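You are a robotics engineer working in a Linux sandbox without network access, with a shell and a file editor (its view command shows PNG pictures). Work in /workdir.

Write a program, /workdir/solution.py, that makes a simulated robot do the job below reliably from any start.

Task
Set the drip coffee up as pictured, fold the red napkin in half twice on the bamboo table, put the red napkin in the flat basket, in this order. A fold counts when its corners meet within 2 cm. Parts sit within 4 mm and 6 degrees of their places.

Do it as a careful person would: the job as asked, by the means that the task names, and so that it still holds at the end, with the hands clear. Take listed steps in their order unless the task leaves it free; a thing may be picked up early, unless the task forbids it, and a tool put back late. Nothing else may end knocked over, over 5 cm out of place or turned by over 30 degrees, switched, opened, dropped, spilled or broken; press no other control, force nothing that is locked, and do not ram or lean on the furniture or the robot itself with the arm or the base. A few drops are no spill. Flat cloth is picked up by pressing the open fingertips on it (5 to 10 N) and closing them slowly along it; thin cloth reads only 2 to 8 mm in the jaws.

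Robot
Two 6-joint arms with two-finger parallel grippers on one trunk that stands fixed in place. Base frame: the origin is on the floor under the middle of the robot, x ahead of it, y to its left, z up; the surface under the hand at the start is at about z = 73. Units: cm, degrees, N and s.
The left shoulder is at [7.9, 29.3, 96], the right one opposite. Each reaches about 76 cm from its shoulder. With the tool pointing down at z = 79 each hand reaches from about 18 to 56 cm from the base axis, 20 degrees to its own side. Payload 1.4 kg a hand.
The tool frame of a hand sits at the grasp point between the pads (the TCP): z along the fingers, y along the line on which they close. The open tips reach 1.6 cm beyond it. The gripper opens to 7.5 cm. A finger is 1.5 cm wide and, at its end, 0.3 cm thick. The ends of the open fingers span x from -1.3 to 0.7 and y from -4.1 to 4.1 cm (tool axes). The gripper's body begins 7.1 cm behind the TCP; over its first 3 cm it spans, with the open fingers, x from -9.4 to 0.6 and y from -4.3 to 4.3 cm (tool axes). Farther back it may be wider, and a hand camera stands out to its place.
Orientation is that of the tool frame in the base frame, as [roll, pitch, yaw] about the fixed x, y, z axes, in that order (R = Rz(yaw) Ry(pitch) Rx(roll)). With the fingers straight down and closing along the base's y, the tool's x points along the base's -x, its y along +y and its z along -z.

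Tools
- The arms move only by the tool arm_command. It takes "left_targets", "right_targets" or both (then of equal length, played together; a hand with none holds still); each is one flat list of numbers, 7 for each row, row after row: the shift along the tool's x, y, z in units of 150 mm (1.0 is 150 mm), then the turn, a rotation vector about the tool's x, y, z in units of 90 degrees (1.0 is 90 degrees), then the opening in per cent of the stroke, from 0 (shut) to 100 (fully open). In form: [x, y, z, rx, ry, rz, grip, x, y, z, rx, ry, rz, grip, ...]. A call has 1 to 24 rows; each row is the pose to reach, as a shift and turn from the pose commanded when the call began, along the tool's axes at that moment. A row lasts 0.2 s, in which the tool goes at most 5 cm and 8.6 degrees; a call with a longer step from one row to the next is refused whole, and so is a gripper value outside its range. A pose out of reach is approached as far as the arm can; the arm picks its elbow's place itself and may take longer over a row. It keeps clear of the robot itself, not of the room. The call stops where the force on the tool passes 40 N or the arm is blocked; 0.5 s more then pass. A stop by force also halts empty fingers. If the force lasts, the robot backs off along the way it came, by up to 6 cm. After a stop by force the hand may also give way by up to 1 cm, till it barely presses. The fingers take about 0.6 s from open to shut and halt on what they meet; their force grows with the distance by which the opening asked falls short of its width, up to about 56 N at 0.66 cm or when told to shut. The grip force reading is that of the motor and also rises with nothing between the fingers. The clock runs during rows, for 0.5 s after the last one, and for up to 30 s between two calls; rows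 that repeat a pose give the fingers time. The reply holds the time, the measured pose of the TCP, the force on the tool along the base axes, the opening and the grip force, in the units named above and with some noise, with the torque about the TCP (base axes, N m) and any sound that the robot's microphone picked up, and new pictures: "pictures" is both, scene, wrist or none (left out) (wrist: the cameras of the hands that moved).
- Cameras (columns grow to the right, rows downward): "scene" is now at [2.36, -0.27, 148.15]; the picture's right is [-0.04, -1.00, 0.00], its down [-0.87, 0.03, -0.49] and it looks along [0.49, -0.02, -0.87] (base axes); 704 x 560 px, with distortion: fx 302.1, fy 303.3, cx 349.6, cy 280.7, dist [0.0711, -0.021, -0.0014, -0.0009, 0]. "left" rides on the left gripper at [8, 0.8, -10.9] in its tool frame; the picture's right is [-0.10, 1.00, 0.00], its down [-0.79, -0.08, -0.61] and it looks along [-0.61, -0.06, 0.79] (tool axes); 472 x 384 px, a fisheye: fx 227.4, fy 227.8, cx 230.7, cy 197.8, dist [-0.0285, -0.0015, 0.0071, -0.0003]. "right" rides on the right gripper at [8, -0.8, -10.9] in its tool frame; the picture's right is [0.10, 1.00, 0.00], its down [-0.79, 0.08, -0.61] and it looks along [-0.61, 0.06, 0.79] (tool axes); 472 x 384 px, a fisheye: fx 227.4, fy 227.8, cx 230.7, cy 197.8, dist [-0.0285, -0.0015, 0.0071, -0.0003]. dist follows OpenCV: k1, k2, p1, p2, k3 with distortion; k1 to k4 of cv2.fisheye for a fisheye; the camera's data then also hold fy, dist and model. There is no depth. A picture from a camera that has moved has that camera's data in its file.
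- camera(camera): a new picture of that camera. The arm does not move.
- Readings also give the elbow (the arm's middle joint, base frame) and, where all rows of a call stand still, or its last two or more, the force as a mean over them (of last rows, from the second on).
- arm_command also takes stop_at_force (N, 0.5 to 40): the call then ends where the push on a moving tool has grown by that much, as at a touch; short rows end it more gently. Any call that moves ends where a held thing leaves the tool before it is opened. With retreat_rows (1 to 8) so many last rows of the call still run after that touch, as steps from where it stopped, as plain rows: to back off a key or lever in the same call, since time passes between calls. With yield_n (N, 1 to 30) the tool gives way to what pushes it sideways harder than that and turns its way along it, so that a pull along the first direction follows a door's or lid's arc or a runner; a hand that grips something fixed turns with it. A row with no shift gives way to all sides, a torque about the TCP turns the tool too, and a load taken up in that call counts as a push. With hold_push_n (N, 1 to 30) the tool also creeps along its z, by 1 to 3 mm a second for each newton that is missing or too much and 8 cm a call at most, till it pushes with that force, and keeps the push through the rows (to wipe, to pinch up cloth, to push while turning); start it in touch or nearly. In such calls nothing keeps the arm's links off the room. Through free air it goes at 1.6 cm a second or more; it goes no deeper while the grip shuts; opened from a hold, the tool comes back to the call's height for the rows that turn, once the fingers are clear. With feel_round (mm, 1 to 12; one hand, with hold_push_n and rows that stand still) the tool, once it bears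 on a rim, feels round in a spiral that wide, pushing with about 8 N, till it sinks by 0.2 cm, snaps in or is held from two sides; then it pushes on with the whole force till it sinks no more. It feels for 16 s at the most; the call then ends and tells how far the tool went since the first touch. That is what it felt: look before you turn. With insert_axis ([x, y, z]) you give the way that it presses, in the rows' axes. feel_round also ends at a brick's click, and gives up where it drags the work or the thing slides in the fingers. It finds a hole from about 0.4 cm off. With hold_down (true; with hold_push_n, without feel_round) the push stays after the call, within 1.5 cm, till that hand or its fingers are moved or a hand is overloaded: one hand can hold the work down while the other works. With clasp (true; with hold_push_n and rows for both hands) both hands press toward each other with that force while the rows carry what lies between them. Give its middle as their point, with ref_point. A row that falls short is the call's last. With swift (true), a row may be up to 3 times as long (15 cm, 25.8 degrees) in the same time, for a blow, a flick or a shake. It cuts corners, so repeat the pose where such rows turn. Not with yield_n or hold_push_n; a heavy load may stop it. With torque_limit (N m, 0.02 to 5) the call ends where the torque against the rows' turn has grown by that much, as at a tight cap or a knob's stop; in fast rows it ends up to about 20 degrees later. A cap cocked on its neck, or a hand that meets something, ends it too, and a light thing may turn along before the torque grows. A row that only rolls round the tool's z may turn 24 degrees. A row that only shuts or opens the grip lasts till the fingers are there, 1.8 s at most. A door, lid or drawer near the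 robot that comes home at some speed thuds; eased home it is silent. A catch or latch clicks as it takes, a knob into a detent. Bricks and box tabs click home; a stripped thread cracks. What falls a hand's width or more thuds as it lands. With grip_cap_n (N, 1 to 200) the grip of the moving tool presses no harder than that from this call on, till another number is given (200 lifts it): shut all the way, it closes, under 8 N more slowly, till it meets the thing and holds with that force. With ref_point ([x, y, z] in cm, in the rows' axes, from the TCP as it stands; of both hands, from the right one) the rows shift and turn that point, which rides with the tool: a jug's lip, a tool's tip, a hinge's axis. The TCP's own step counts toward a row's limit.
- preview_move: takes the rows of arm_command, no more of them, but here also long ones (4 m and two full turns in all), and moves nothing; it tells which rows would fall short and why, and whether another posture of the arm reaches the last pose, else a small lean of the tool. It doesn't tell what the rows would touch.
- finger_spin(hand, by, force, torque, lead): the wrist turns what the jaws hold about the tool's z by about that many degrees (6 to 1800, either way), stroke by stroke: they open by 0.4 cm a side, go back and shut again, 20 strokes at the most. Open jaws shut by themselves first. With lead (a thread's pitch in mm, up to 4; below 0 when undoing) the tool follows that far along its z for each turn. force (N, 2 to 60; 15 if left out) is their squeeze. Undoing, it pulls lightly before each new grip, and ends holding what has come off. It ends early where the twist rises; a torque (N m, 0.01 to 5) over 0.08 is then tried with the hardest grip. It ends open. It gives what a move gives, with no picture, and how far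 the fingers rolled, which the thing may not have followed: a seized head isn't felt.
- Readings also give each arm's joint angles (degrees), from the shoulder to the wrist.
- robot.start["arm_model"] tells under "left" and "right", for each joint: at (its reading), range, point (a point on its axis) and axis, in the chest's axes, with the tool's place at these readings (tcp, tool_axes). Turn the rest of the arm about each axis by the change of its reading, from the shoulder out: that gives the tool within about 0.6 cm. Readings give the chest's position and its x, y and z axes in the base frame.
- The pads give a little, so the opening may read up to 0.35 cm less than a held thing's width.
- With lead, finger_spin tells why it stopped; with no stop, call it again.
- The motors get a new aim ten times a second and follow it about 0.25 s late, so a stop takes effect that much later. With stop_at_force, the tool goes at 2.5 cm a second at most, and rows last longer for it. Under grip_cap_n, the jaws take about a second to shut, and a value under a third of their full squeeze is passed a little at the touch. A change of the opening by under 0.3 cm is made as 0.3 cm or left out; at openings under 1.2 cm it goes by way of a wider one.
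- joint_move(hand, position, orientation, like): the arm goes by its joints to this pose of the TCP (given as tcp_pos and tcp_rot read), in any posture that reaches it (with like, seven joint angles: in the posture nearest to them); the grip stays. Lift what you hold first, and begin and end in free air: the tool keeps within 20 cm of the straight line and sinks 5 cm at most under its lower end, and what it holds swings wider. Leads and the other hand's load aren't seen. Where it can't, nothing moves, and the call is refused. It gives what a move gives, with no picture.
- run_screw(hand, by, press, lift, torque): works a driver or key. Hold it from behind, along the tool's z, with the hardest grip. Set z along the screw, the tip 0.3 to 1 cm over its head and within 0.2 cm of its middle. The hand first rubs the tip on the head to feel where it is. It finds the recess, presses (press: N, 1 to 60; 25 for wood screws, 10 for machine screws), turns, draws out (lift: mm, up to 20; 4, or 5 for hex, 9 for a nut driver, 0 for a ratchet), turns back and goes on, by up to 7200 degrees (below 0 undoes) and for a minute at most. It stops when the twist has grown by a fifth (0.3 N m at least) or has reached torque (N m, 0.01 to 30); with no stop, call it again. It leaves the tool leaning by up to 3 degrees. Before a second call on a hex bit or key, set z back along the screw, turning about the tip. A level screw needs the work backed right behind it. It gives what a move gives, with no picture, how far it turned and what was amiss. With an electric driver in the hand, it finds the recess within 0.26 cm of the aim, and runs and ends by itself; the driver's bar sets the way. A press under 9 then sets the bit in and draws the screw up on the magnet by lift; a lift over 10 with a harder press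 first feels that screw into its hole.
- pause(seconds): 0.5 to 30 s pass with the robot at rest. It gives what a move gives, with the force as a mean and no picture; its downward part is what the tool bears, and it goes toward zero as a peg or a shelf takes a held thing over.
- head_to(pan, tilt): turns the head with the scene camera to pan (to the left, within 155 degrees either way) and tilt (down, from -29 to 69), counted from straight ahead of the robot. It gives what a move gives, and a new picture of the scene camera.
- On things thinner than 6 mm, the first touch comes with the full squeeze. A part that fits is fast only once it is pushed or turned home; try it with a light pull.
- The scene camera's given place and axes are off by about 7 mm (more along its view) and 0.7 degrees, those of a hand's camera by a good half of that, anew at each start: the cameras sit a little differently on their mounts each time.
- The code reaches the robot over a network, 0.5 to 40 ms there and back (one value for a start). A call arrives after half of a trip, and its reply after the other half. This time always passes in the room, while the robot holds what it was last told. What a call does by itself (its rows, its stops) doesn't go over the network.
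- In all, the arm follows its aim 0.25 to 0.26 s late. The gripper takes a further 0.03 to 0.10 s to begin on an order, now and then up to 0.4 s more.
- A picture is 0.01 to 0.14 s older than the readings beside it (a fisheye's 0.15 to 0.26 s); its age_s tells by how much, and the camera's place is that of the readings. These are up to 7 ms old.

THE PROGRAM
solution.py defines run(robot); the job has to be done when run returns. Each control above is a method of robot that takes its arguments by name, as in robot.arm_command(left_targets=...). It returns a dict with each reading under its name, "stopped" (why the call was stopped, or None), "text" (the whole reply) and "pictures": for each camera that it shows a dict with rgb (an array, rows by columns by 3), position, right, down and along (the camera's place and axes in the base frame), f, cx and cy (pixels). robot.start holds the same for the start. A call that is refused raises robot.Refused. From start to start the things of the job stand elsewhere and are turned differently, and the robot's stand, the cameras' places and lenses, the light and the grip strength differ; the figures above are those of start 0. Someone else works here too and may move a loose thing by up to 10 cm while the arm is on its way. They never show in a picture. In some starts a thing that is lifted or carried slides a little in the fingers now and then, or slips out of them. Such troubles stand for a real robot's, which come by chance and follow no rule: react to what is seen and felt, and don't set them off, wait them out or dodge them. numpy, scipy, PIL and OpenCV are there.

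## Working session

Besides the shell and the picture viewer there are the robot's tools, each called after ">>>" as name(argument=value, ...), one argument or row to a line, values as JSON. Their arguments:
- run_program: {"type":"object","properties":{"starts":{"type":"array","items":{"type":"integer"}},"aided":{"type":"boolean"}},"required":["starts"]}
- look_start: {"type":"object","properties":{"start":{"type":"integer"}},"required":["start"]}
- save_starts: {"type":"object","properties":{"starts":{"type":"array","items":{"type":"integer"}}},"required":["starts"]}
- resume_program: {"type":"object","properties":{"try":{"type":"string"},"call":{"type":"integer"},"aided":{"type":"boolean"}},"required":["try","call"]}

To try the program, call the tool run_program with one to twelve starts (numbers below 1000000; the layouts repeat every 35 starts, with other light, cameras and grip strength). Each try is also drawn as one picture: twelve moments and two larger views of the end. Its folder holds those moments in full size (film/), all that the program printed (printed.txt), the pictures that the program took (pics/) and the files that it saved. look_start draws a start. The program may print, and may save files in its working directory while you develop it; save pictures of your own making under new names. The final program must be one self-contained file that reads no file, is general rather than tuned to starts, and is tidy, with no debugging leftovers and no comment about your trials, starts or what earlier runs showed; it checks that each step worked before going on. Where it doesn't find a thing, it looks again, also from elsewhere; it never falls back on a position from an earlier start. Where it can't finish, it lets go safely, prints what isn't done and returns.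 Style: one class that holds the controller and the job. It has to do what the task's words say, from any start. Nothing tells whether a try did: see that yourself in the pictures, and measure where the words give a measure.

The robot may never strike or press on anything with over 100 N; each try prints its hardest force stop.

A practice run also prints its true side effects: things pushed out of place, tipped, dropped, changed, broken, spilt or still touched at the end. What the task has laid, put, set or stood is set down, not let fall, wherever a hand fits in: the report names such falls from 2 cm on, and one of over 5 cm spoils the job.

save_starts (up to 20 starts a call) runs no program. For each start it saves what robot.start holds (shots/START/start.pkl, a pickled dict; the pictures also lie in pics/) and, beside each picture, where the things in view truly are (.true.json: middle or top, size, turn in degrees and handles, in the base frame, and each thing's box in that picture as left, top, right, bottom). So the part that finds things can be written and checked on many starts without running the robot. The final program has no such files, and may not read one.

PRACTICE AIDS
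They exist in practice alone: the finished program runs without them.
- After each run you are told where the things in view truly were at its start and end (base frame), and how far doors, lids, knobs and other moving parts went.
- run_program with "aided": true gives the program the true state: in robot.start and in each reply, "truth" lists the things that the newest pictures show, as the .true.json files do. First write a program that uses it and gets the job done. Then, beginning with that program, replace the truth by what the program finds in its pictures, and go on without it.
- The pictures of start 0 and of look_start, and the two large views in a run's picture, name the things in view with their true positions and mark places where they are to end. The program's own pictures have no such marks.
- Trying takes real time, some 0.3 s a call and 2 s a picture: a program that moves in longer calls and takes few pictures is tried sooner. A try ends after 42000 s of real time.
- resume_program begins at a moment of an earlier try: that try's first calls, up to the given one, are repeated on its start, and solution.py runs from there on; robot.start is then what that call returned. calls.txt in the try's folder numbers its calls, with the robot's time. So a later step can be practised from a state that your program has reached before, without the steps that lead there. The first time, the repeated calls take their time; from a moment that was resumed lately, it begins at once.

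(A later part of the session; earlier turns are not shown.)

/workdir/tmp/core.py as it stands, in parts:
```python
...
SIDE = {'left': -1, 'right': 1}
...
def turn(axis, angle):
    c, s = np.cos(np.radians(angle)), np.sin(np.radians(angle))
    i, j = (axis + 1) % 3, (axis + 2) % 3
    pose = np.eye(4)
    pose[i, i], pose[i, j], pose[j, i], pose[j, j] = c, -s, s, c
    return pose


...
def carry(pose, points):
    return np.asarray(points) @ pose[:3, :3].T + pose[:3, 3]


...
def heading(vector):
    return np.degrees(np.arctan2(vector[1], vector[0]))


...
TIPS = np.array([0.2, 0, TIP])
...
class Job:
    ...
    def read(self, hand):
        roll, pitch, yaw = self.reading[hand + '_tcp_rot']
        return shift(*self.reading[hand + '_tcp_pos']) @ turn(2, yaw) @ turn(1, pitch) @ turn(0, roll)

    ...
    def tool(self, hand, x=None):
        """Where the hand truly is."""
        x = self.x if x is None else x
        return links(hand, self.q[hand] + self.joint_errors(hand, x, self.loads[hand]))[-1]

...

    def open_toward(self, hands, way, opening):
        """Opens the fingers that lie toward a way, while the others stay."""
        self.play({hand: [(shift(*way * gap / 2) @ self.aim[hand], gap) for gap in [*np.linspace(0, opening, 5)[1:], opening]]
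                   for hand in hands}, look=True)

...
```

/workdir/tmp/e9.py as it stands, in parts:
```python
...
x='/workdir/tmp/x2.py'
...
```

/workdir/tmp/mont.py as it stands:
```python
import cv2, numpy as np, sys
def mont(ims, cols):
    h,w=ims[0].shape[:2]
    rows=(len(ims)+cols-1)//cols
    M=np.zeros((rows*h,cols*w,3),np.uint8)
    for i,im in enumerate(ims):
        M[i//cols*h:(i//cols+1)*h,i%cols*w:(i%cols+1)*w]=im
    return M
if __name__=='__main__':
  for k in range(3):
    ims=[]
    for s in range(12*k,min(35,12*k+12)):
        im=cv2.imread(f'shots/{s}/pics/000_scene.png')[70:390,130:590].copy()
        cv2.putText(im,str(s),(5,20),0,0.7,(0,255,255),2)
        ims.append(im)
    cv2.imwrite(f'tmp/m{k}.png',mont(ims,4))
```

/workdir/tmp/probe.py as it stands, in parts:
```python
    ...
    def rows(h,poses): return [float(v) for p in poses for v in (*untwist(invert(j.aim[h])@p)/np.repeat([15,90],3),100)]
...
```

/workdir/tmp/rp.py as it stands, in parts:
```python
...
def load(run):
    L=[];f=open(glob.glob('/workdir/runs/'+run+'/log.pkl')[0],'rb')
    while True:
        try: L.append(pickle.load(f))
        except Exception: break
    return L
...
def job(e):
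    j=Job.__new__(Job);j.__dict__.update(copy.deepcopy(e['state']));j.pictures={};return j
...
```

>>> run_program(
  starts=[700,703,705,708,718,723,724,727],
  aided=true,
)

```text
start 700: the program ran to its end; ended at 533 s after 241 calls; force stops 0; side effects: none; picture: runs/036_start700/film.png
truly, at the start (base frame, cm): coffee server middle [54.8, -5.6, 73.9], turned -92.0 degrees; small tumbler middle [38.6, 1.0, 76.9], turned -78.0 degrees; phin cup middle [31.9, -9.8, 76.0], turned -90.0 degrees; phin press middle [29.8, 2.6, 75.0], turned -76.0 degrees; phin lid middle [42.6, -7.6, 74.5], turned -97.0 degrees; milk pot middle [32.0, -17.5, 75.3], turned -90.0 degrees; small tea cup middle [42.6, -16.1, 75.1], turned -94.0 degrees; red napkin middle [46.7, 19.9, 73.0], its own corners [[30.3, 34.8, 73.1], [31.8, 4.6, 73.1], [62.1, 5.6, 73.1], [60.6, 35.8, 73.1]], 100% lying open; bamboo table top [60.0, 36.5, 73.0], turned -90.0 degrees; guest basket top [43.6, -31.4, 73.4], turned -91.0 degrees; flat basket middle [43.6, -31.4, 74.2], turned -91.0 degrees; coffee leaflet middle [77.1, -5.3, 86.3], turned -90.0 degrees
truly, at the end (base frame, cm): coffee server middle [54.9, -5.6, 73.9], turned -91.0 degrees; small tumbler middle [55.0, -1.8, 78.1], turned -101.0 degrees; phin cup middle [55.0, -1.7, 84.5], turned -125.0 degrees; phin lid middle [55.0, -1.7, 88.4], turned -100.0 degrees; milk pot middle [58.5, -10.5, 76.5], turned -98.0 degrees; small tea cup middle [51.1, -10.4, 76.3], turned -111.0 degrees; red napkin middle [40.2, -24.3, 74.4], its own corners [[35.6, -10.6, 73.3], [47.5, -24.5, 73.8], [47.1, -25.1, 73.8], [35.2, -10.2, 73.1]], 35% lying open; bamboo table top [60.0, 36.5, 73.0], turned -90.0 degrees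; guest basket top [43.6, -31.4, 73.4], turned -91.0 degrees; flat basket middle [43.6, -31.4, 74.2], turned -91.0 degrees

start 703: the program ran to its end; ended at 562 s after 260 calls; force stops 0; side effects: none; picture: runs/036_start703/film.png
truly, at the start (base frame, cm): coffee server middle [61.6, -13.7, 73.9], turned -80.0 degrees; small tumbler middle [47.4, -5.9, 76.9], turned -63.0 degrees; phin cup middle [37.1, -13.2, 76.0], turned -85.0 degrees; phin press middle [37.7, -2.9, 75.0], turned -145.0 degrees; phin lid middle [47.8, -14.0, 74.5], turned -90.0 degrees; milk pot middle [37.3, -22.0, 75.3], turned -95.0 degrees; small tea cup middle [46.6, -21.5, 75.1], turned -89.0 degrees; red napkin middle [50.1, 17.5, 73.0], its own corners [[33.8, 32.6, 73.1], [35.1, 2.3, 73.1], [65.4, 3.0, 73.1], [64.1, 33.3, 73.1]], 100% lying open; bamboo table top [65.0, 31.5, 73.0], turned -90.0 degrees; guest basket top [53.9, -37.5, 73.4], turned -92.0 degrees; flat basket middle [53.9, -37.5, 74.2], turned -92.0 degrees
truly, at the end (base frame, cm): coffee server middle [61.6, -13.7, 73.9], turned -81.0 degrees; small tumbler middle [61.1, -10.1, 78.1], turned -73.0 degrees; phin cup middle [61.1, -10.0, 84.5], turned -109.0 degrees; phin lid middle [61.1, -10.1, 88.4], turned -91.0 degrees; milk pot middle [66.0, -17.9, 76.5], turned -68.0 degrees; small tea cup middle [58.9, -19.1, 76.3], turned -60.0 degrees; red napkin middle [51.2, -30.7, 75.0], its own corners [[47.0, -15.9, 73.1], [59.0, -30.5, 73.5], [57.7, -33.2, 74.7], [45.0, -17.3, 73.7]], 28% lying open; bamboo table top [65.0, 31.5, 73.0], turned -90.0 degrees; guest basket top [53.9, -37.5, 73.4], turned -92.0 degrees; flat basket middle [53.9, -37.5, 74.2], turned -92.0 degrees

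start 705: the program ran to its end; ended at 620 s after 269 calls; force stops 0; side effects: none; picture: runs/036_start705/film.png
truly, at the start (base frame, cm): coffee server middle [70.4, -15.0, 73.9], turned -79.0 degrees; small tumbler middle [54.8, -11.6, 76.9], turned -92.0 degrees; phin cup middle [43.2, -18.0, 76.0], turned -87.0 degrees; phin press middle [45.3, -9.4, 75.0], turned -117.0 degrees; phin lid middle [54.1, -19.1, 74.5], turned -86.0 degrees; milk pot middle [44.5, -27.0, 75.3], turned -18.0 degrees; small tea cup middle [57.6, -26.6, 75.1], turned -100.0 degrees; red napkin middle [58.6, 12.3, 73.0], its own corners [[43.5, 28.6, 73.1], [42.5, -1.7, 73.1], [72.8, -3.3, 73.1], [73.8, 26.9, 73.1]], 100% lying open; bamboo table top [70.0, 26.5, 73.0], turned -90.0 degrees; guest basket top [53.5, -42.6, 73.4], turned -90.0 degrees; flat basket middle [53.5, -42.6, 74.2], turned -90.0 degrees
truly, at the end (base frame, cm): coffee server middle [67.4, -15.8, 73.9], turned -110.0 degrees; small tumbler middle [68.7, -12.4, 78.1], turned -85.0 degrees; phin cup middle [68.8, -12.3, 84.5], turned -76.0 degrees; phin lid middle [68.8, -12.2, 88.4], turned -81.0 degrees; milk pot middle [69.2, -21.5, 76.5], turned 2.0 degrees; small tea cup middle [62.4, -19.0, 76.3], turned -82.0 degrees; red napkin middle [52.7, -43.2, 73.9], its own corners [[58.3, -35.1, 73.5], [57.4, -33.8, 73.7], [58.3, -35.0, 73.6], [56.9, -34.8, 73.5]], 26% lying open; bamboo table top [70.0, 26.5, 73.0], turned -90.0 degrees; guest basket top [53.5, -42.6, 73.4], turned -90.0 degrees; flat basket middle [53.5, -42.6, 74.2], turned -90.0 degrees

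start 708: the program ran to its end; ended at 738 s after 323 calls; force stops 0; side effects: none; picture: runs/036_start708/film.png
truly, at the start (base frame, cm): coffee server middle [50.9, -15.8, 73.9], turned -81.0 degrees; small tumbler middle [37.6, -4.3, 76.9], turned -104.0 degrees; phin cup middle [27.2, -17.8, 76.0], turned -86.0 degrees; phin press middle [29.3, -6.8, 75.0], turned 15.0 degrees; phin lid middle [38.2, -12.6, 74.5], turned -86.0 degrees; milk pot middle [21.5, -28.7, 75.3], turned -62.0 degrees; small tea cup middle [36.0, -21.8, 75.1], turned -105.0 degrees; red napkin middle [42.7, 15.6, 73.0], its own corners [[26.1, 30.3, 73.1], [28.0, 0.1, 73.1], [58.4, 1.5, 73.1], [56.4, 31.7, 73.1]], 100% lying open; bamboo table top [55.0, 31.5, 73.0], turned -90.0 degrees; guest basket top [37.7, -37.7, 73.4], turned -93.0 degrees; flat basket middle [37.7, -37.7, 74.2], turned -93.0 degrees; coffee leaflet middle [71.4, -6.0, 86.3], turned -90.0 degrees
truly, at the end (base frame, cm): coffee server middle [51.0, -15.8, 73.9], turned -80.0 degrees; small tumbler middle [50.4, -12.2, 78.1], turned -120.0 degrees; phin cup middle [50.4, -12.2, 84.5], turned -132.0 degrees; phin lid middle [50.5, -12.3, 88.4], turned -92.0 degrees; milk pot middle [55.4, -20.0, 76.5], turned -97.0 degrees; small tea cup middle [48.3, -21.1, 76.3], turned -88.0 degrees; red napkin middle [37.2, -37.4, 74.1], its own corners [[43.5, -30.2, 73.5], [43.4, -29.2, 73.7], [46.0, -33.2, 73.9], [41.1, -28.3, 74.1]], 26% lying open; bamboo table top [55.0, 31.5, 73.0], turned -90.0 degrees; guest basket top [37.7, -37.7, 73.4], turned -93.0 degrees; flat basket middle [37.7, -37.7, 74.2], turned -93.0 degrees; teal t-shirt middle [46.6, 60.5, 73.2], its own corners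 (two of the hem, then the upper outer ends) [[24.7, 42.3, 73.2], [22.3, 75.5, 73.2], [56.3, 86.5, 73.3], [59.8, 36.2, 73.3]], the middle of its top edge [66.8, 62.0, 73.2], 100% lying open

start 718: the program ran to its end; ended at 2528 s after 999 calls; force stops 0; side effects: none; picture: runs/036_start718/film.png
truly, at the start (base frame, cm): coffee server middle [67.1, -9.7, 73.9], turned -75.0 degrees; small tumbler middle [52.4, -0.4, 76.9], turned -139.0 degrees; phin cup middle [42.0, -9.7, 76.0], turned -89.0 degrees; phin press middle [40.5, 0.9, 75.0], turned -58.0 degrees; phin lid middle [51.8, -11.1, 74.5], turned -95.0 degrees; milk pot middle [39.5, -18.1, 75.3], turned 2.0 degrees; small tea cup middle [53.3, -18.3, 75.1], turned -87.0 degrees; red napkin middle [58.6, 22.0, 73.0], its own corners [[42.1, 36.9, 73.1], [43.8, 6.6, 73.1], [74.1, 7.7, 73.1], [72.4, 37.9, 73.1]], 100% lying open; bamboo table top [70.0, 36.5, 73.0], turned -90.0 degrees; guest basket top [51.7, -33.4, 73.4], turned -88.0 degrees; flat basket middle [51.7, -33.4, 74.2], turned -88.0 degrees
truly, at the end (base frame, cm): coffee server middle [64.4, -9.6, 73.9], turned -97.0 degrees; small tumbler middle [61.2, 1.8, 75.6], turned 115.0 degrees; phin cup middle [54.6, -3.0, 76.3], turned -96.0 degrees; phin press middle [42.3, -19.9, 75.0], turned -93.0 degrees; phin lid middle [52.5, -14.1, 74.5], turned -83.0 degrees; milk pot middle [67.3, -14.8, 76.5], turned -4.0 degrees; small tea cup middle [60.3, -13.9, 76.3], turned -162.0 degrees; red napkin middle [48.9, -33.0, 74.1], its own corners [[56.1, -25.9, 73.5], [55.0, -25.4, 73.8], [56.1, -26.3, 74.2], [52.8, -23.9, 73.9]], 27% lying open; bamboo table top [70.0, 36.5, 73.0], turned -90.0 degrees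; guest basket top [51.7, -33.4, 73.4], turned -88.0 degrees; flat basket middle [51.7, -33.4, 74.2], turned -88.0 degrees

start 723: the program ran to its end; ended at 830 s after 344 calls; force stops 0; side effects: none; picture: runs/036_start723/film.png
truly, at the start (base frame, cm): coffee server middle [64.5, -23.6, 73.9], turned 3.0 degrees; small tumbler middle [50.1, -15.2, 76.9], turned -70.0 degrees; phin cup middle [39.2, -22.4, 76.0], turned -93.0 degrees; phin press middle [35.1, -14.2, 75.0], turned -88.0 degrees; phin lid middle [50.3, -24.1, 74.5], turned -83.0 degrees; milk pot middle [34.9, -33.9, 75.3], turned 174.0 degrees; small tea cup middle [44.4, -31.7, 75.1], turned -102.0 degrees; red napkin middle [48.0, 6.5, 73.0], its own corners [[32.0, 21.8, 73.1], [32.7, -8.4, 73.1], [63.1, -8.2, 73.1], [62.3, 22.0, 73.1]], 100% lying open; bamboo table top [65.0, 21.5, 73.0], turned -90.0 degrees; guest basket top [51.0, -47.1, 73.4], turned -87.0 degrees; flat basket middle [51.0, -47.1, 74.2], turned -87.0 degrees
truly, at the end (base frame, cm): coffee server middle [55.1, -26.2, 73.9], turned 19.0 degrees; small tumbler middle [51.7, -27.4, 78.1], turned -87.0 degrees; phin cup middle [51.8, -27.4, 84.5], turned -104.0 degrees; phin lid middle [51.9, -27.4, 88.4], turned -117.0 degrees; milk pot middle [58.4, -21.2, 76.5], turned -169.0 degrees; small tea cup middle [60.8, -28.1, 76.3], turned -97.0 degrees; red napkin middle [47.6, -47.9, 74.2], its own corners [[53.5, -41.2, 73.5], [54.9, -39.7, 74.1], [55.6, -42.5, 74.7], [51.8, -40.8, 73.5]], 25% lying open; bamboo table top [65.0, 21.5, 73.0], turned -90.0 degrees; guest basket top [51.0, -47.1, 73.4], turned -87.0 degrees; flat basket middle [51.0, -47.1, 74.2], turned -87.0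 degrees; teal t-shirt middle [56.6, 50.5, 73.2], its own corners (two of the hem, then the upper outer ends) [[34.7, 32.3, 73.2], [32.3, 65.5, 73.2], [66.3, 76.5, 73.3], [69.8, 26.2, 73.3]], the middle of its top edge [76.8, 52.0, 73.2], 100% lying open

start 724: the program ran to its end; ended at 614 s after 262 calls; force stops 0; side effects: none; picture: runs/036_start724/film.png
truly, at the start (base frame, cm): coffee server middle [66.7, -19.1, 73.9], turned -71.0 degrees; small tumbler middle [49.9, -10.5, 76.9], turned -77.0 degrees; phin cup middle [42.3, -23.3, 76.0], turned -22.0 degrees; phin press middle [41.0, -7.0, 75.0], turned 117.0 degrees; phin lid middle [52.0, -19.9, 74.5], turned -87.0 degrees; milk pot middle [43.3, -32.1, 75.3], turned 171.0 degrees; small tea cup middle [52.2, -26.9, 75.1], turned -88.0 degrees; red napkin middle [56.1, 10.9, 73.0], its own corners [[42.6, 28.5, 73.1], [38.7, -1.5, 73.1], [68.7, -6.0, 73.1], [72.6, 24.0, 73.1]], 100% lying open; bamboo table top [70.0, 26.5, 73.0], turned -90.0 degrees; guest basket top [58.1, -43.0, 73.4], turned -87.0 degrees; flat basket middle [58.1, -43.0, 74.2], turned -87.0 degrees
truly, at the end (base frame, cm): coffee server middle [66.6, -19.1, 73.9], turned -72.0 degrees; small tumbler middle [65.5, -15.5, 78.1], turned -88.0 degrees; phin cup middle [65.5, -15.4, 84.5], turned -20.0 degrees; phin lid middle [65.5, -15.4, 88.4], turned -86.0 degrees; milk pot middle [71.5, -22.5, 76.5], turned -148.0 degrees; small tea cup middle [64.8, -24.7, 76.3], turned -47.0 degrees; red napkin middle [58.5, -44.2, 74.0], its own corners [[64.9, -36.4, 73.5], [63.5, -35.4, 74.4], [64.0, -36.4, 73.8], [64.9, -37.9, 73.5]], 26% lying open; bamboo table top [70.0, 26.5, 73.0], turned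 -90.0 degrees; guest basket top [58.1, -43.0, 73.4], turned -87.0 degrees

start 727: the program ran to its end; ended at 592 s after 266 calls; force stops 0; side effects: none; picture: runs/036_start727/film.png
truly, at the start (base frame, cm): coffee server middle [66.2, -21.4, 73.9], turned 91.0 degrees; small tumbler middle [52.4, -9.7, 76.9], turned -177.0 degrees; phin cup middle [43.0, -18.7, 76.0], turned -90.0 degrees; phin press middle [42.0, -7.3, 75.0], turned 171.0 degrees; phin lid middle [53.5, -18.5, 74.5], turned -91.0 degrees; milk pot middle [40.7, -28.5, 75.3], turned -94.0 degrees; small tea cup middle [49.4, -27.4, 75.1], turned 132.0 degrees; red napkin middle [55.1, 10.9, 73.0], its own corners [[39.6, 26.8, 73.1], [39.3, -3.5, 73.1], [69.7, -4.3, 73.1], [69.9, 25.9, 73.1]], 100% lying open; bamboo table top [70.0, 26.5, 73.0], turned -90.0 degrees; guest basket top [55.3, -42.5, 73.4], turned -88.0 degrees; flat basket middle [55.3, -42.5, 74.2], turned -88.0 degrees
truly, at the end (base frame, cm): coffee server middle [66.2, -21.4, 73.9], turned 91.0 degrees; small tumbler middle [66.4, -25.2, 78.1], turned 163.0 degrees; phin cup middle [66.4, -25.2, 84.5], turned -143.0 degrees; phin lid middle [66.5, -25.3, 88.4], turned -101.0 degrees; milk pot middle [62.6, -16.7, 76.5], turned -134.0 degrees; small tea cup middle [69.8, -16.5, 76.3], turned 102.0 degrees; red napkin middle [55.8, -42.0, 74.0], its own corners [[62.1, -34.5, 73.5], [62.0, -34.4, 73.9], [62.4, -35.2, 74.2], [60.8, -33.1, 73.6]], 27% lying open; bamboo table top [70.0, 26.5, 73.0], turned -90.0 degrees; guest basket top [55.3, -42.5, 73.4], turned -88.0 degrees; flat basket middle [55.3, -42.5, 74.2], turned -88.0 degrees
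```

```bash
cd /workdir; cd tmp; python3 sm.py 036 2>&1 | cut -c1-260
```

```text
700 None ['the napkin does not lie in the basket', 'the napkin does not lie in the basket', 'the napkin does not lie in the basket', 'the napkin does not lie in the basket', 'the napkin does not lie in the basket', 'the napkin does not lie in the basket', 'Not
   F1 #119 a 11 0-3  0.8,-1.7, 0.5 | 1-2  1.5,-1.1, 0.4 
   opn#146 a 21 0-3  0.3, 0.2, 0.1 | 1-2  1.8, 0.4,-0.5 | 2-3  0.2,-0.6, 0.5 MAX 2.0 xy 2.0
   smo#149 a 22 0-3  0.4, 0.2, 0.1 | 1-2  1.4, 0.2,-0.3 | 2-3  0.7,-0.4, 0.3 MAX 2.1 xy 2.1
   F2 #156 a 31 0-3  0.4, 0.2, 0.1 | 1-2  1.3, 0.0,-0.4 | 2-3  0.8,-0.1, 0.4 MAX 2.1 xy 2.1
   pin#163 a 59 0-3  0.3, 0.2, 0.0 | 1-2 -0.0, 1.4,-0.2 | 2-3  2.9,-3.1, 0.2 MAX 4.3 xy 4.3
   END#170 a 64 0-3 -0.2,-0.5, 0.2 | 1-2  0.7,-0.1, 0.0 | 2-3 -8.2,-17.2, 0.7 MAX 19.1 xy 19.1
703 None ['the press slipped out of the fingers', 'the press slipped out of the fingers', 'the napkin does not lie in the basket', 'the napkin does not lie in the basket', 'the napkin does not lie in the basket', 'the napkin does not lie in the basket', 'the n
   F1 #112 a  9 0-3  0.3,-0.5, 0.1 | 1-2  1.5, 0.3, 0.0 
   opn#139 a 24 0-3 -0.7, 2.2, 0.0 | 1-2  2.2, 1.2, 0.2 | 2-3 -6.9, 0.6, 1.5 MAX 7.1 xy 6.9
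   smo#142 a 28 0-3 -0.8, 2.1, 0.0 | 1-2 10.1,-1.1,-0.9 | 2-3 -7.0, 0.5, 1.3 MAX 10.2 xy 10.1
   F2 #149 a 30 0-3 -0.7, 2.2, 0.0 | 1-2  9.7,-0.2,-1.9 | 2-3 -6.4, 0.1, 2.2 MAX 9.8 xy 9.7
   pin#156 a 55 0-3 -0.5, 2.2, 0.0 | 1-2  1.7, 2.3,-2.1 | 2-3  2.3,-2.6, 2.1 MAX 5.9 xy 5.5
   END#163 a 65 0-3  2.1,-1.2,-0.6 | 1-2  3.0,-0.0,-1.2 | 2-3 -9.1,-18.2, 1.0 MAX 20.4 xy 20.3
705 None ['Done.'] 
   F1 #140 a  7 0-3  0.0,-0.8, 0.7 | 1-2  1.1,-0.7, 0.1 
   opn#167 a 12 0-3  0.9,-0.1, 0.0 | 1-2  1.4, 0.9,-1.5 | 2-3 -1.3, 0.4, 1.5 MAX 2.7 xy 2.2
   smo#170 a 13 0-3  0.9, 0.2, 0.0 | 1-2  0.1, 1.2,-0.2 | 2-3  0.2, 0.4, 0.2 MAX 1.6 xy 1.6
   F2 #177 a 22 0-3  0.9, 0.3, 0.0 | 1-2  0.1, 1.3,-0.2 | 2-3  0.2, 0.5, 0.2 MAX 1.7 xy 1.7
   pin#184 a 30 0-3  1.0,-0.0, 0.0 | 1-2 -0.3, 1.3,-0.2 | 2-3  0.6, 0.0, 0.2 MAX 1.5 xy 1.5
   END#191 a 14 0-3  1.3,-0.6, 0.0 | 1-2 -0.6, 1.4, 0.1 | 2-3  1.3,-0.5, 0.1 MAX 1.6 xy 1.6
708 None ['the pot does not go into its place', 'Done.'] 
   F1 #199 a  7 0-3  0.7,-1.5, 0.3 | 1-2  1.5,-0.3, 0.2 
   opn#226 a 14 0-3  1.0,-0.6, 0.0 | 1-2  7.1, 2.2,-2.9 | 2-3 -5.8,-2.1, 3.1 MAX 8.0 xy 7.4
   smo#229 a 15 0-3  1.0,-0.5, 0.0 | 1-2  7.6, 2.2,-1.2 | 2-3 -6.2,-1.9, 1.2 MAX 8.0 xy 7.9
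   F2 #236 a 21 0-3  1.1,-0.3, 0.0 | 1-2  0.1, 1.9,-1.4 | 2-3  1.3,-1.4, 1.4 MAX 2.4 xy 1.9
   pin#243 a 38 0-3  1.0,-0.4, 0.0 | 1-2 -1.0, 3.9, 0.1 | 2-3  2.3,-3.6, 0.0 MAX 4.2 xy 4.2
   END#250 a 13 0-3  1.9,-2.4,-0.6 | 1-2 -1.6, 4.5,-0.2 | 2-3  3.7,-5.9,-0.2 MAX 6.9 xy 6.9
718 None ['the tumbler slipped out of the fingers', 'the arm did not get to where it was sent', 'the arm did not get to where it was sent', 'the arm did not get to where it was sent', 'the arm did not get to where it was sent', 'the arm did not get to where it
   F1 #729 a 10 0-3  0.8,-1.3, 0.3 | 1-2  1.4,-0.7, 0.1 
   opn#756 a  6 0-3  0.9, 0.1, 0.1 | 1-2  2.9, 0.8,-1.2 | 2-3 -3.4,-0.3, 2.4 MAX 4.9 xy 4.4
   smo#759 a  7 0-3  0.8, 0.3, 0.0 | 1-2  0.7, 0.2,-0.9 | 2-3 -1.2, 0.4, 1.2 MAX 2.3 xy 2.0
   F2 #766 a 13 0-3  0.9, 0.3, 0.0 | 1-2  0.8,-0.1,-0.8 | 2-3 -1.2, 0.8, 1.1 MAX 2.4 xy 2.1
   pin#773 a 28 0-3  1.1,-0.0, 0.0 | 1-2 -0.5, 0.9,-0.6 | 2-3  0.6,-0.6, 1.0 MAX 1.3 xy 1.1
   END#780 a 11 0-3  2.9,-2.6,-0.4 | 1-2 -0.9, 1.1,-0.4 | 2-3  2.8,-3.0, 0.3 MAX 4.1 xy 4.1
723 None ['the tea is not between the fingers', 'the tea is not between the fingers', 'Done.'] 
   F1 #210 a  6 0-3  0.6,-0.7, 0.6 | 1-2  1.5,-0.3, 0.4 
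   opn#237 a 19 0-3  0.4, 1.0, 0.0 | 1-2  5.5, 1.4,-1.8 | 2-3 -4.1, 0.2, 2.3 MAX 6.0 xy 5.7
   smo#240 a 21 0-3  0.5, 1.0, 0.0 | 1-2  0.1, 3.0,-0.3 | 2-3  1.5,-1.2, 0.9 MAX 3.0 xy 3.0
   F2 #247 a 22 0-3  0.5, 1.1, 0.0 | 1-2 -0.1, 2.3,-0.3 | 2-3  1.6,-0.3, 0.9 MAX 2.5 xy 2.5
   pin#254 a 22 0-3  0.5, 1.1, 0.0 | 1-2 -0.5, 2.6,-0.5 | 2-3  1.8,-0.1, 1.1 MAX 2.9 xy 2.8
   END#261 a  9 0-3  1.6,-0.7, 0.0 | 1-2 -0.3, 2.9,-0.6 | 2-3  3.5,-2.3, 1.2 MAX 4.3 xy 4.2
724 None ['the server has been moved', 'the server has been moved', 'the server has been moved', 'the server has been moved', 'the server has been moved', 'the server has been moved', 'Done.'] 
   F1 #128 a  8 0-3  0.0,-0.4, 1.0 | 1-2  1.1,-0.0, 0.3 
   opn#155 a  7 0-3  0.0, 1.0, 0.0 | 1-2 -0.2, 1.7, 0.3 | 2-3 -0.8, 0.1, 0.9 MAX 2.4 xy 2.1
   smo#158 a 10 0-3 -0.1, 1.3, 0.0 | 1-2 -0.5, 1.4, 0.7 | 2-3 -0.3, 0.8, 0.3 MAX 2.5 xy 2.3
   F2 #165 a 12 0-3 -0.1, 1.6, 0.0 | 1-2 -0.4, 1.2, 0.6 | 2-3 -0.6, 1.5, 0.2 MAX 3.0 xy 2.9
   pin#172 a 16 0-3 -0.1, 1.5, 0.0 | 1-2 -0.7, 1.2, 0.7 | 2-3 -0.7, 1.1, 0.2 MAX 2.9 xy 2.8
   END#179 a  3 0-3  0.1, 1.5, 0.0 | 1-2 -0.5, 1.0, 0.6 | 2-3 -0.8, 1.5, 0.3 MAX 3.0 xy 2.9
727 None ['the phin slipped out of the fingers', 'the phin slipped out of the fingers', 'Done.'] 
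   F1 #120 a  3 0-3  0.8,-0.9, 0.2 | 1-2  1.4,-0.8, 0.1 
   opn#147 a  5 0-3  0.9,-0.3, 0.0 | 1-2  1.5,-0.0,-1.2 | 2-3 -1.1, 0.3, 1.5 MAX 2.5 xy 2.0
   smo#150 a  6 0-3  0.9,-0.3, 0.0 | 1-2  0.7,-0.1,-0.5 | 2-3 -0.3, 0.5, 0.8 MAX 1.7 xy 1.5
   F2 #157 a 11 0-3  0.9,-0.3, 0.0 | 1-2  0.6,-0.2,-0.6 | 2-3 -0.3, 0.8, 0.9 MAX 1.8 xy 1.5
   pin#164 a 15 0-3  0.9,-0.2, 0.0 | 1-2  0.5, 1.2,-0.5 | 2-3  0.1,-0.9, 0.9 MAX 1.4 xy 1.3
   END#171 a 10 0-3  1.0,-1.6,-0.1 | 1-2 -0.2, 0.9,-0.3 | 2-3  1.2,-2.4, 0.6 MAX 2.7 xy 2.6
```

```bash
cd /workdir/tmp; cat f2.py; cat f12.py; cat f9.py; ls -la --time-style=full-iso ../runs/036_start*/out.txt | awk '{print $7,$9}'; grep -h "^END" ../runs/036*/out.txt; for d in ../runs/036*; do tail -3 $d/out.txt | head -0; grep -o " t[0-9]* w[0-9]*" $d/out.txt | tail -1; done
```

```text
# f2.py cam tags runs : pictures of fold 2 by tag
from rp import *
cam=sys.argv[1];ims=[]
for run in sys.argv[3:]:
    L=[e for e in load(run.replace('_','_start')) if e['where'].startswith(sys.argv[2].split(':')[0]) and e['cam'][0]==cam]
    for i in sys.argv[2].split(':')[1].split(','):
        e=L[int(i)];im=pic(e)['rgb'][...,::-1][60:260,85:385][::-1,::-1].copy()
        cv2.putText(im,'%s:%d %s'%(run[4:],e['i'],e['where'].split('>')[-1][:6]),(3,14),0,.5,(0,0,0),2);ims.append(im)
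cv2.imwrite('/workdir/tmp/a.png',mont(ims,len(sys.argv[2].split(','))))
# f12.py runs: corner offsets to corner 0 in the course of the stow
from rp import *
for run in sys.argv[1:]:
    print(run)
    for e in load(run.replace('_','_start')):
        if not e['where'].startswith(('stow','survey')) or e['i']<60: continue
        t=e['state']['truth'].get('red napkin');C=np.array(t['own_corners'])
        print(' ',e['i'],e['where'][-12:].rjust(12),e['cam'][0],(C[0]-[0,0,73]).round(1),*[(C[k]-C[0]).round(1) for k in (3,1,2)],'g',e['state']['reading']['right_finger_gap'])
    print(e['state']['truth']['flat basket']['centre'],t['centre'],t.get('size'))
# f9.py cam runs : left wrist pictures round the release of fold 2
from rp import *
cam=sys.argv[1];ims=[];offs=[int(v) for v in sys.argv[2].split(',')]
for run in sys.argv[3:]:
    L=[e for e in load(run.replace('_','_start')) if e['where'].startswith('second') and e['cam'][0]==cam]
    k=[i for i,e in enumerate(L) if e['state']['gap'][e['cam']]>1 and i>6][0]
    for i in offs:
        e=L[min(k+i,len(L)-1)];im=pic(e)['rgb'][...,::-1][70:250,105:365][::-1,::-1].copy()
        im=np.clip(im*(170/np.quantile(im,.8)),0,255).astype('u1')
        cv2.putText(im,'%s:%d %s'%(run[4:],e['i'],e['where'].split('>')[-1][:6]),(3,14),0,.5,(0,0,255),1);ims.append(im)
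cv2.imwrite('/workdir/tmp/a.png',mont(ims,len(offs)))
16:02:03.731545845 ../runs/036_start700/out.txt
16:01:03.023543284 ../runs/036_start703/out.txt
16:09:40.603565115 ../runs/036_start705/out.txt
16:18:23.707587179 ../runs/036_start708/out.txt
18:40:17.659946283 ../runs/036_start718/out.txt
16:22:34.367597751 ../runs/036_start723/out.txt
16:05:07.559553598 ../runs/036_start724/out.txt
16:06:40.987557539 ../runs/036_start727/out.txt
END 240 39.588582005
END 259 39.46629878
END 268 52.322987972
END 323 51.200771805
END 998 174.447083274
END 343 79.947512759
END 262 55.240660743
END 265 46.051140057
 t513 w3008
 t542 w2898
 t619 w3536
 t737 w4060
 t2527 w12573
 t828 w4311
 t612 w3212
 t591 w3358
```

```bash
cd /workdir/tmp; python3 f9.py l -1,0,1,2,3,5 036_700 036_703 036_705 036_708 036_718 036_723 036_724 036_727
```

```text
(no output)
```

View /workdir/tmp/a.png

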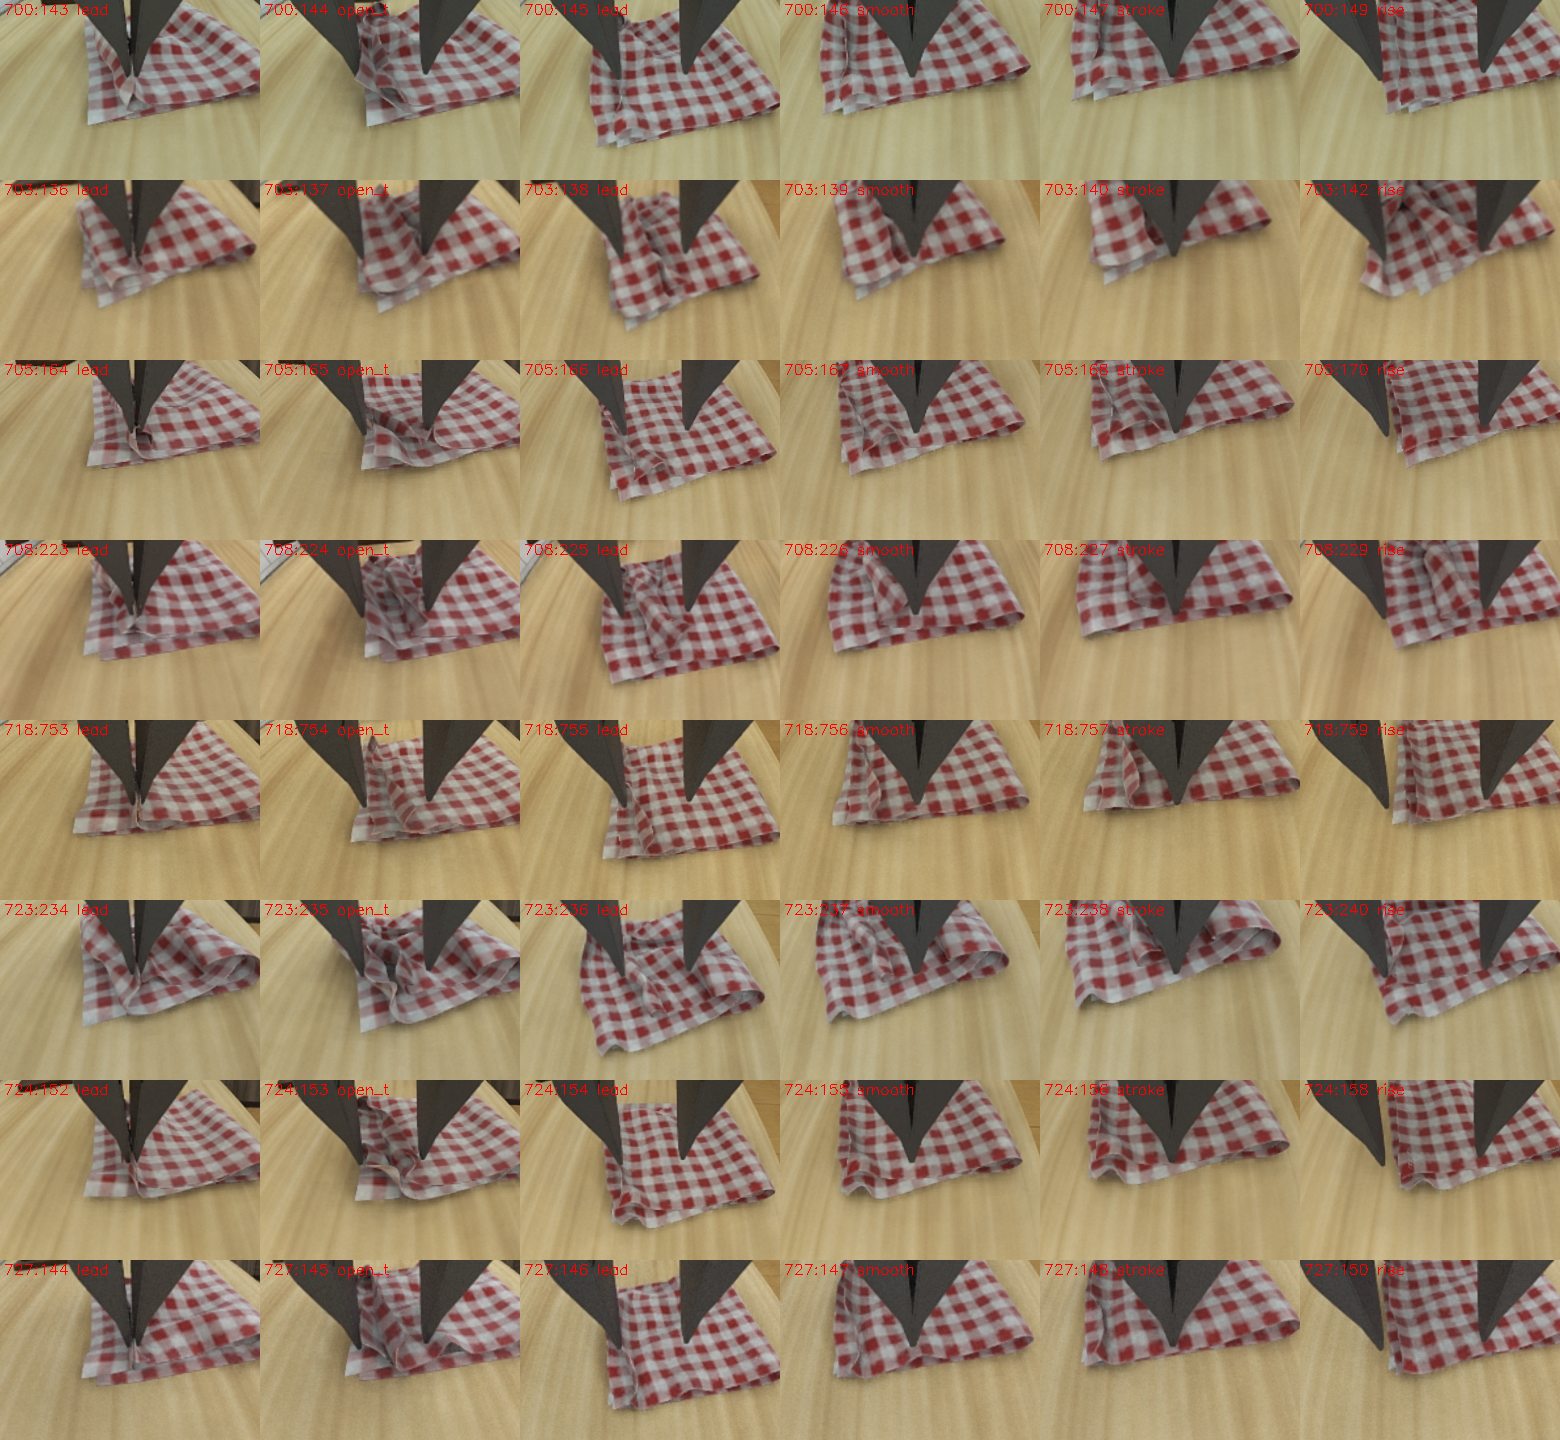

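```bash
cd /workdir/tmp; cat > g1.py <<'EOF'
# g1.py RUN: course of (0-3) and (1-2) 'out' offsets in fold 2, by the strip's direction
from rp import *
for d in sorted(glob.glob('/workdir/runs/'+sys.argv[1]+'*')):
    L=[e for e in load(d.split('/')[-1]) if e['where'].startswith('second')];rows=[];R=None
    for e in L:
        C=np.array(e['state']['truth']['red napkin']['own_corners'])
        if R is None: R=turn(2,heading(C[3]-C[2]))[:3,:3];C0=C
        rows.append((e['cam'][0]+e['where'].split('>')[-1][:3],*((C[0]-C[3])@R)[1:],*((C[1]-C[2])@R)[1:2],*((C[3]-C0[3])@R)[:2]))
    if d.endswith(sys.argv[2]): print('      ',' '.join('%4s'%r[0] for r in rows))
    for k,n in ((1,'03y'),(2,'03z'),(3,'12y'),(4,'3x'),(5,'3y')): print(d[-3:]+n.ljust(3),' '.join('%4.0f'%(10*r[k]) for r in rows))
EOF
python3 g1.py 036 700
```

```text
       ltra lpin lpin lpre lpin lris rtra rpin rpin rpre rpin rris llea rlea llea rlea llea rlea llea rlea rlea rope rlea llea lope llea lsmo lstr lstr lris llea rsmo rstr rstr rris rlea
70003y  -17  -17  -17  -17   -5   -5   -5   -5   -5   -5   -5   -5   -4   -4   -3   -3   -4   -4    1    1    2    2    2    2    2    3    3    2    3    2    2    2    4    5    4    4
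70003z    5    5    5    5    4    4    4    4    4    4    4    4    4    4    4    4    4    4    1    1    0    1    1    1    1    1    1    0    0    1    1    1    1    1    1    1
70012y  -11  -11  -11   -1  -10  -10    2    2    2    2    2    2   -3   -3   -5   -5   -5   -5   -5   -5   -5   -6   -5   -6    4    7    7    7    7    5    5    5    6    7    6    5
7003x     0    0    0    0   -7   -6   -7   -7   -7   -7   -9   -9 -116 -116 -116 -116 -116 -116 -116 -116 -116 -116 -116 -116 -116 -116 -116 -116 -118 -118 -118 -118 -119 -131 -129 -129
7003y     0    0    0    0    3    3    3    3    3    3   -0   -0   23   23   23   23   23   23   23   23   23   23   23   23   23   23   23   23   20   21   21   21   26   57   53   53
70303y   -5   -5   -5   -4   -4   10   11   11   11   11   11   12   14   14   14   14   14   14   17   17   18   19   19   19   19   19   19   19   17   17   17   17   18   18   18   18
70303z    1    1    1    1    1    0    0    0    0    0    0    0    0    0    0    0    0    0    0    0    0    0    0    0    0    0    0    0    0    0    0    0    0    0    0    0
70312y    3    3    3    5    5    5    7    7    7    7    7    7    6    6    5    5    6    6    5    5    6    5    6    5    8   17   17   20   24   23   23   23   26   37   33   33
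7033x     0    0    0    0   -3   -3   -4   -4   -4   -3   -4   -8 -163 -163 -163 -163 -163 -163 -159 -159 -160 -160 -160 -160 -160 -160 -160 -160 -166 -166 -166 -166 -167 -165 -165 -165
7033y     0    0    0    0    2    2    3    3    3    2    2    0    9    9    9    9    9    9    9    9   10   10   10   10   10   10   10   10    8    9    9    9   12   24   24   24
70503y   -8   -8   -8   -8   -9   -8   -7   -7   -7   -7   -7   -7   -6   -6   -5   -5   -5   -5   -2   -2   -2   -1   -1   -1   -0   -0   -0    1    2    3    3    3    4    5    5    5
70503z    7    7    7    7    8    6    5    5    5    5    5    5    2    2    2    2    2    2    1    1    1    1    1    1    1    0    0    0    0    0    0    0    0    0    0    0
70512y   -7   -7   -7    3    5    5    6    6    6    6    6    6    6    6    5    5    6    6    6    6    6    6    5    6    8   10   10   10   12   12   12   12   12   12   12   12
7053x     0    0    0    0   -6   -8   -8   -8   -8   -8   -7   -8 -156 -156 -156 -156 -156 -156 -155 -155 -155 -155 -155 -155 -155 -155 -155 -154 -156 -156 -156 -156 -158 -169 -166 -166
7053y     0    0    0    0    4    4    4    4    4    4    2    2   27   27   27   27   27   27   27   27   27   27   27   27   27   27   27   27   24   24   24   24   33   70   65   65
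70803y  -15  -15  -15  -15  -15  -15  -15  -15  -15  -15  -15  -15  -13  -13  -14  -14  -14  -14   -6   -6   -6   -6   -6   -6   -5   -4   -4   -4   -3   -3   -3   -3   -2   -0   -0   -0
70803z    3    3    3    3    2    2    2    2    2    2    2    2    2    2    2    2    2    2    0    0    0    0    0    0    0    0    0    0    0    0    0    0    0    0    0    0
70812y   -3   -3   -3   -1    3    4    2    3    3    3    3    3    3    3    3    3    3    3    3    3    3    4    3    3   12   28   29   37   34   32   32   32   33   14   18   19
7083x     0    0    0    0   -5   -6   -7   -7   -7   -8   -9   -9  -92  -92  -92  -92  -92  -92  -92  -92  -92  -92  -92  -92  -92  -92  -92  -92  -96  -96  -96  -96  -97 -100 -100 -100
7083y     0    0    0    0    4    4    4    4    4    4    0    0   15   15   16   16   16   16   16   16   16   16   16   16   16   16   16   16   13   13   13   13   15   32   32   32
71803y  -13  -13  -13  -13  -12   -5   -4   -4   -4   -4   -5   -5   -5   -5   -4   -4   -4   -4   -1   -1   -1   -1   -1   -1    0    0    0    0    2    3    3    3    3    5    4    4
71803z    3    3    3    3    3    2    2    2    2    2    2    2    2    2    2    2    2    2    1    1    1    1    1    1    1    1    1    0    0    0    0    0    0    0    0    0
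71812y   -7   -7   -7    3    0    1   11   11   11   11   10   10    7    7    4    4    4    4    5    5    5    5    4    4    6    6    6    6    2    2    2    2   -0    1    1   -0
7183x     0    0    0    0   -4   -5   -5   -5   -5   -5   -5   -5 -162 -162 -162 -162 -161 -161 -153 -153 -152 -151 -151 -151 -151 -151 -151 -151 -153 -153 -153 -153 -153 -154 -154 -154
7183y     0    0    0    0    2    2    2    2    2    2   -0   -0    1    1    1    1    1    1   -1   -1   -1    0    0    0   -1   -1   -1   -1   -3   -3   -3   -3    1   50   45   45
72303y   -7   -7   -7   -7   -5    1    2    2    2    2    2    3    4    4    4    4    4    4    5    5    5    9    9   10   11   11   11   11   12   11   11   11   11   12   12   12
72303z    6    6    6    6    3    2    1    1    1    1    1    1    1    1    1    1    1    1    0    0    0    0    0    0    0    0    0    0    0    0    0    0    0    0    0    0
72312y   -3   -3   -3    7    4    5    8    8    8    8    7    7    7    7    6    6    7    7    6    6    6    6    6    6    9   26   26   28   29   29   29   29   26   21   22   22
7233x     0    0    0    0   -7   -7   -7   -7   -7   -7   -8  -11 -162 -162 -162 -162 -162 -162 -158 -158 -159 -159 -159 -159 -159 -159 -159 -157 -161 -161 -161 -161 -162 -163 -163 -163
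7233y     0    0    0    0    4    4    5    5    5    5    4    2   17   17   17   17   17   17   18   18   18   18   18   18   18   18   18   17   14   15   15   15   18   33   32   32
72403y   -4   -4   -4   -4   -2    4    4    4    4    4    6    6    6    6    6    6    6    6    5    5    5    5    5    6    9   10   10   10   12   13   13   13   12   16   15   15
72403z   10   10   10   10    5    3    3    3    3    3    3    3    3    3    3    3    3    3    3    3    3    3    3    3    2    0    0    0    0    0    0    0    0    0    0    0
72412y   -0   -0   -0    8   22   21   18   18   18   18   18   18   19   19   21   21   21   21   20   20   20   20   20   21   20   17   17   16   15   14   14   14   13   12   12   12
7243x     0    0    0    0   -5   -5   -6   -6   -6   -6   -6   -6 -155 -155 -155 -155 -155 -155 -153 -153 -153 -153 -153 -153 -153 -153 -153 -153 -157 -158 -158 -158 -158 -158 -159 -159
7243y     0    0    0    0    3    2    3    3    3    3   -2   -2    8    8    8    8    8    8    9    9    9    9    9    9    9    9    9    9    6    6    6    6   13   30   29   29
72703y   -9   -9   -9   -9   -8   -8   -8   -8   -8   -9   -9   -9   -8   -8   -8   -8   -8   -8   -5   -5   -6   -6   -6   -5   -3   -2   -2   -2   -2   -2   -2   -2   -2   -1   -1   -1
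72703z    2    2    2    2    1    1    1    1    1    1    1    1    1    1    1    1    1    1    1    1    1    1    1    1    0    0    0    0    0    0    0    0    0    0    0    0
72712y   -8   -8   -8    2    2    3    9    9    9    9   10   10    7    7    4    4    4    4    3    3    4    4    4    3   -3    0    0    1    1   -0   -0   -0   -0   -0   -1   -1
7273x     0    0    0    0   -2   -2   -2   -2   -2   -2   -3   -3 -178 -178 -178 -178 -178 -178 -176 -176 -176 -176 -176 -175 -174 -174 -174 -174 -176 -177 -177 -177 -177 -179 -179 -179
7273y     0    0    0    0    1    1   -1   -1   -1   -1   -6   -6   10   10   10   10   10   10    9    9   10   10   10    9    9    9    9    9    6    7    7    7   10   25   25   25
```

```bash
cd /workdir/tmp; cat > g2.py <<'EOF'
# g2.py RUNs: fold 1: what the jaws hold (hang length, corner in the tool) against the flattened offsets
from rp import *
import re
for run in sys.argv[1:]:
  for d in sorted(glob.glob('/workdir/runs/'+run+'*')):
    L=load(d.split('/')[-1]);A=[e for e in L if e['where'].startswith('first') and e['cam']!='scene'];B=[e for e in L if e['where'].startswith('second') and e['cam']!='scene']
    if not B: continue
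    tc=lambda e:np.array(e['state']['truth']['red napkin']['own_corners'])
    H=[e for e in A if e['where'].endswith('lead')];o=d[-3:]
    miss=re.findall(r'@ pressed (.) obs \d+ miss \[ *(\S+) +(\S+) *\]',open(d+'/out.txt').read())
    R=turn(2,heading(tc(B[0])[3]-tc(B[0])[2]))[:3,:3];k=[i for i,e in enumerate(B) if e['where'].endswith('open_toward')][0]-1
    for i,h in enumerate(SIDE):
        e=H[3];j=job(e);C=tc(e);T=carry(j.tool(h),TIPS)
        e2=[x for x in A if x['where'].endswith('open_toward')][0];e1=A[A.index(e2)-1];C1=tc(e1);T1=carry(job(e1).tool(h),TIPS)
        o+=' | %s miss %5s hang %.1f cz %.1f g%.2f  pre(%4.1f %4.1f) F1 %4.1f flat %4.1f'%(h[0],miss[i][1],30.3-(T[2]-C[3-i][2]),C[i][2]-T[2],j.reading[h+'_finger_gap'],((C1[i]-C1[3-i])@R)[1],C1[i][2]-73,((tc(B[0])[i]-tc(B[0])[3-i])@R)[1],((tc(B[k])[i]-tc(B[k])[3-i])@R)[1])
    print(o)
EOF
python3 g2.py 034 035 036
```

```text
612 | l miss    0. hang 4.5 cz 1.9 g0.17  pre(-5.9  3.9) F1 -1.4 flat -2.3 | r miss -0.07 hang 4.1 cz 0.4 g0.20  pre(-4.5  2.8) F1 -2.4 flat -1.8Traceback (most recent call last):
  File "/workdir/tmp/g2.py", line 11, in <module>
    R=turn(2,heading(tc(B[0])[3]-tc(B[0])[2]))[:3,:3];k=[i for i,e in enumerate(B) if e['where'].endswith('open_toward')][0]-1
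                                                        ~~~~~~~~~~~~~~~~~~~~~~~~~~~~~~~~~~~~~~~~~~~~~~~~~~~~~~~~~~~~~~~~~^^^
IndexError: list index out of range
```

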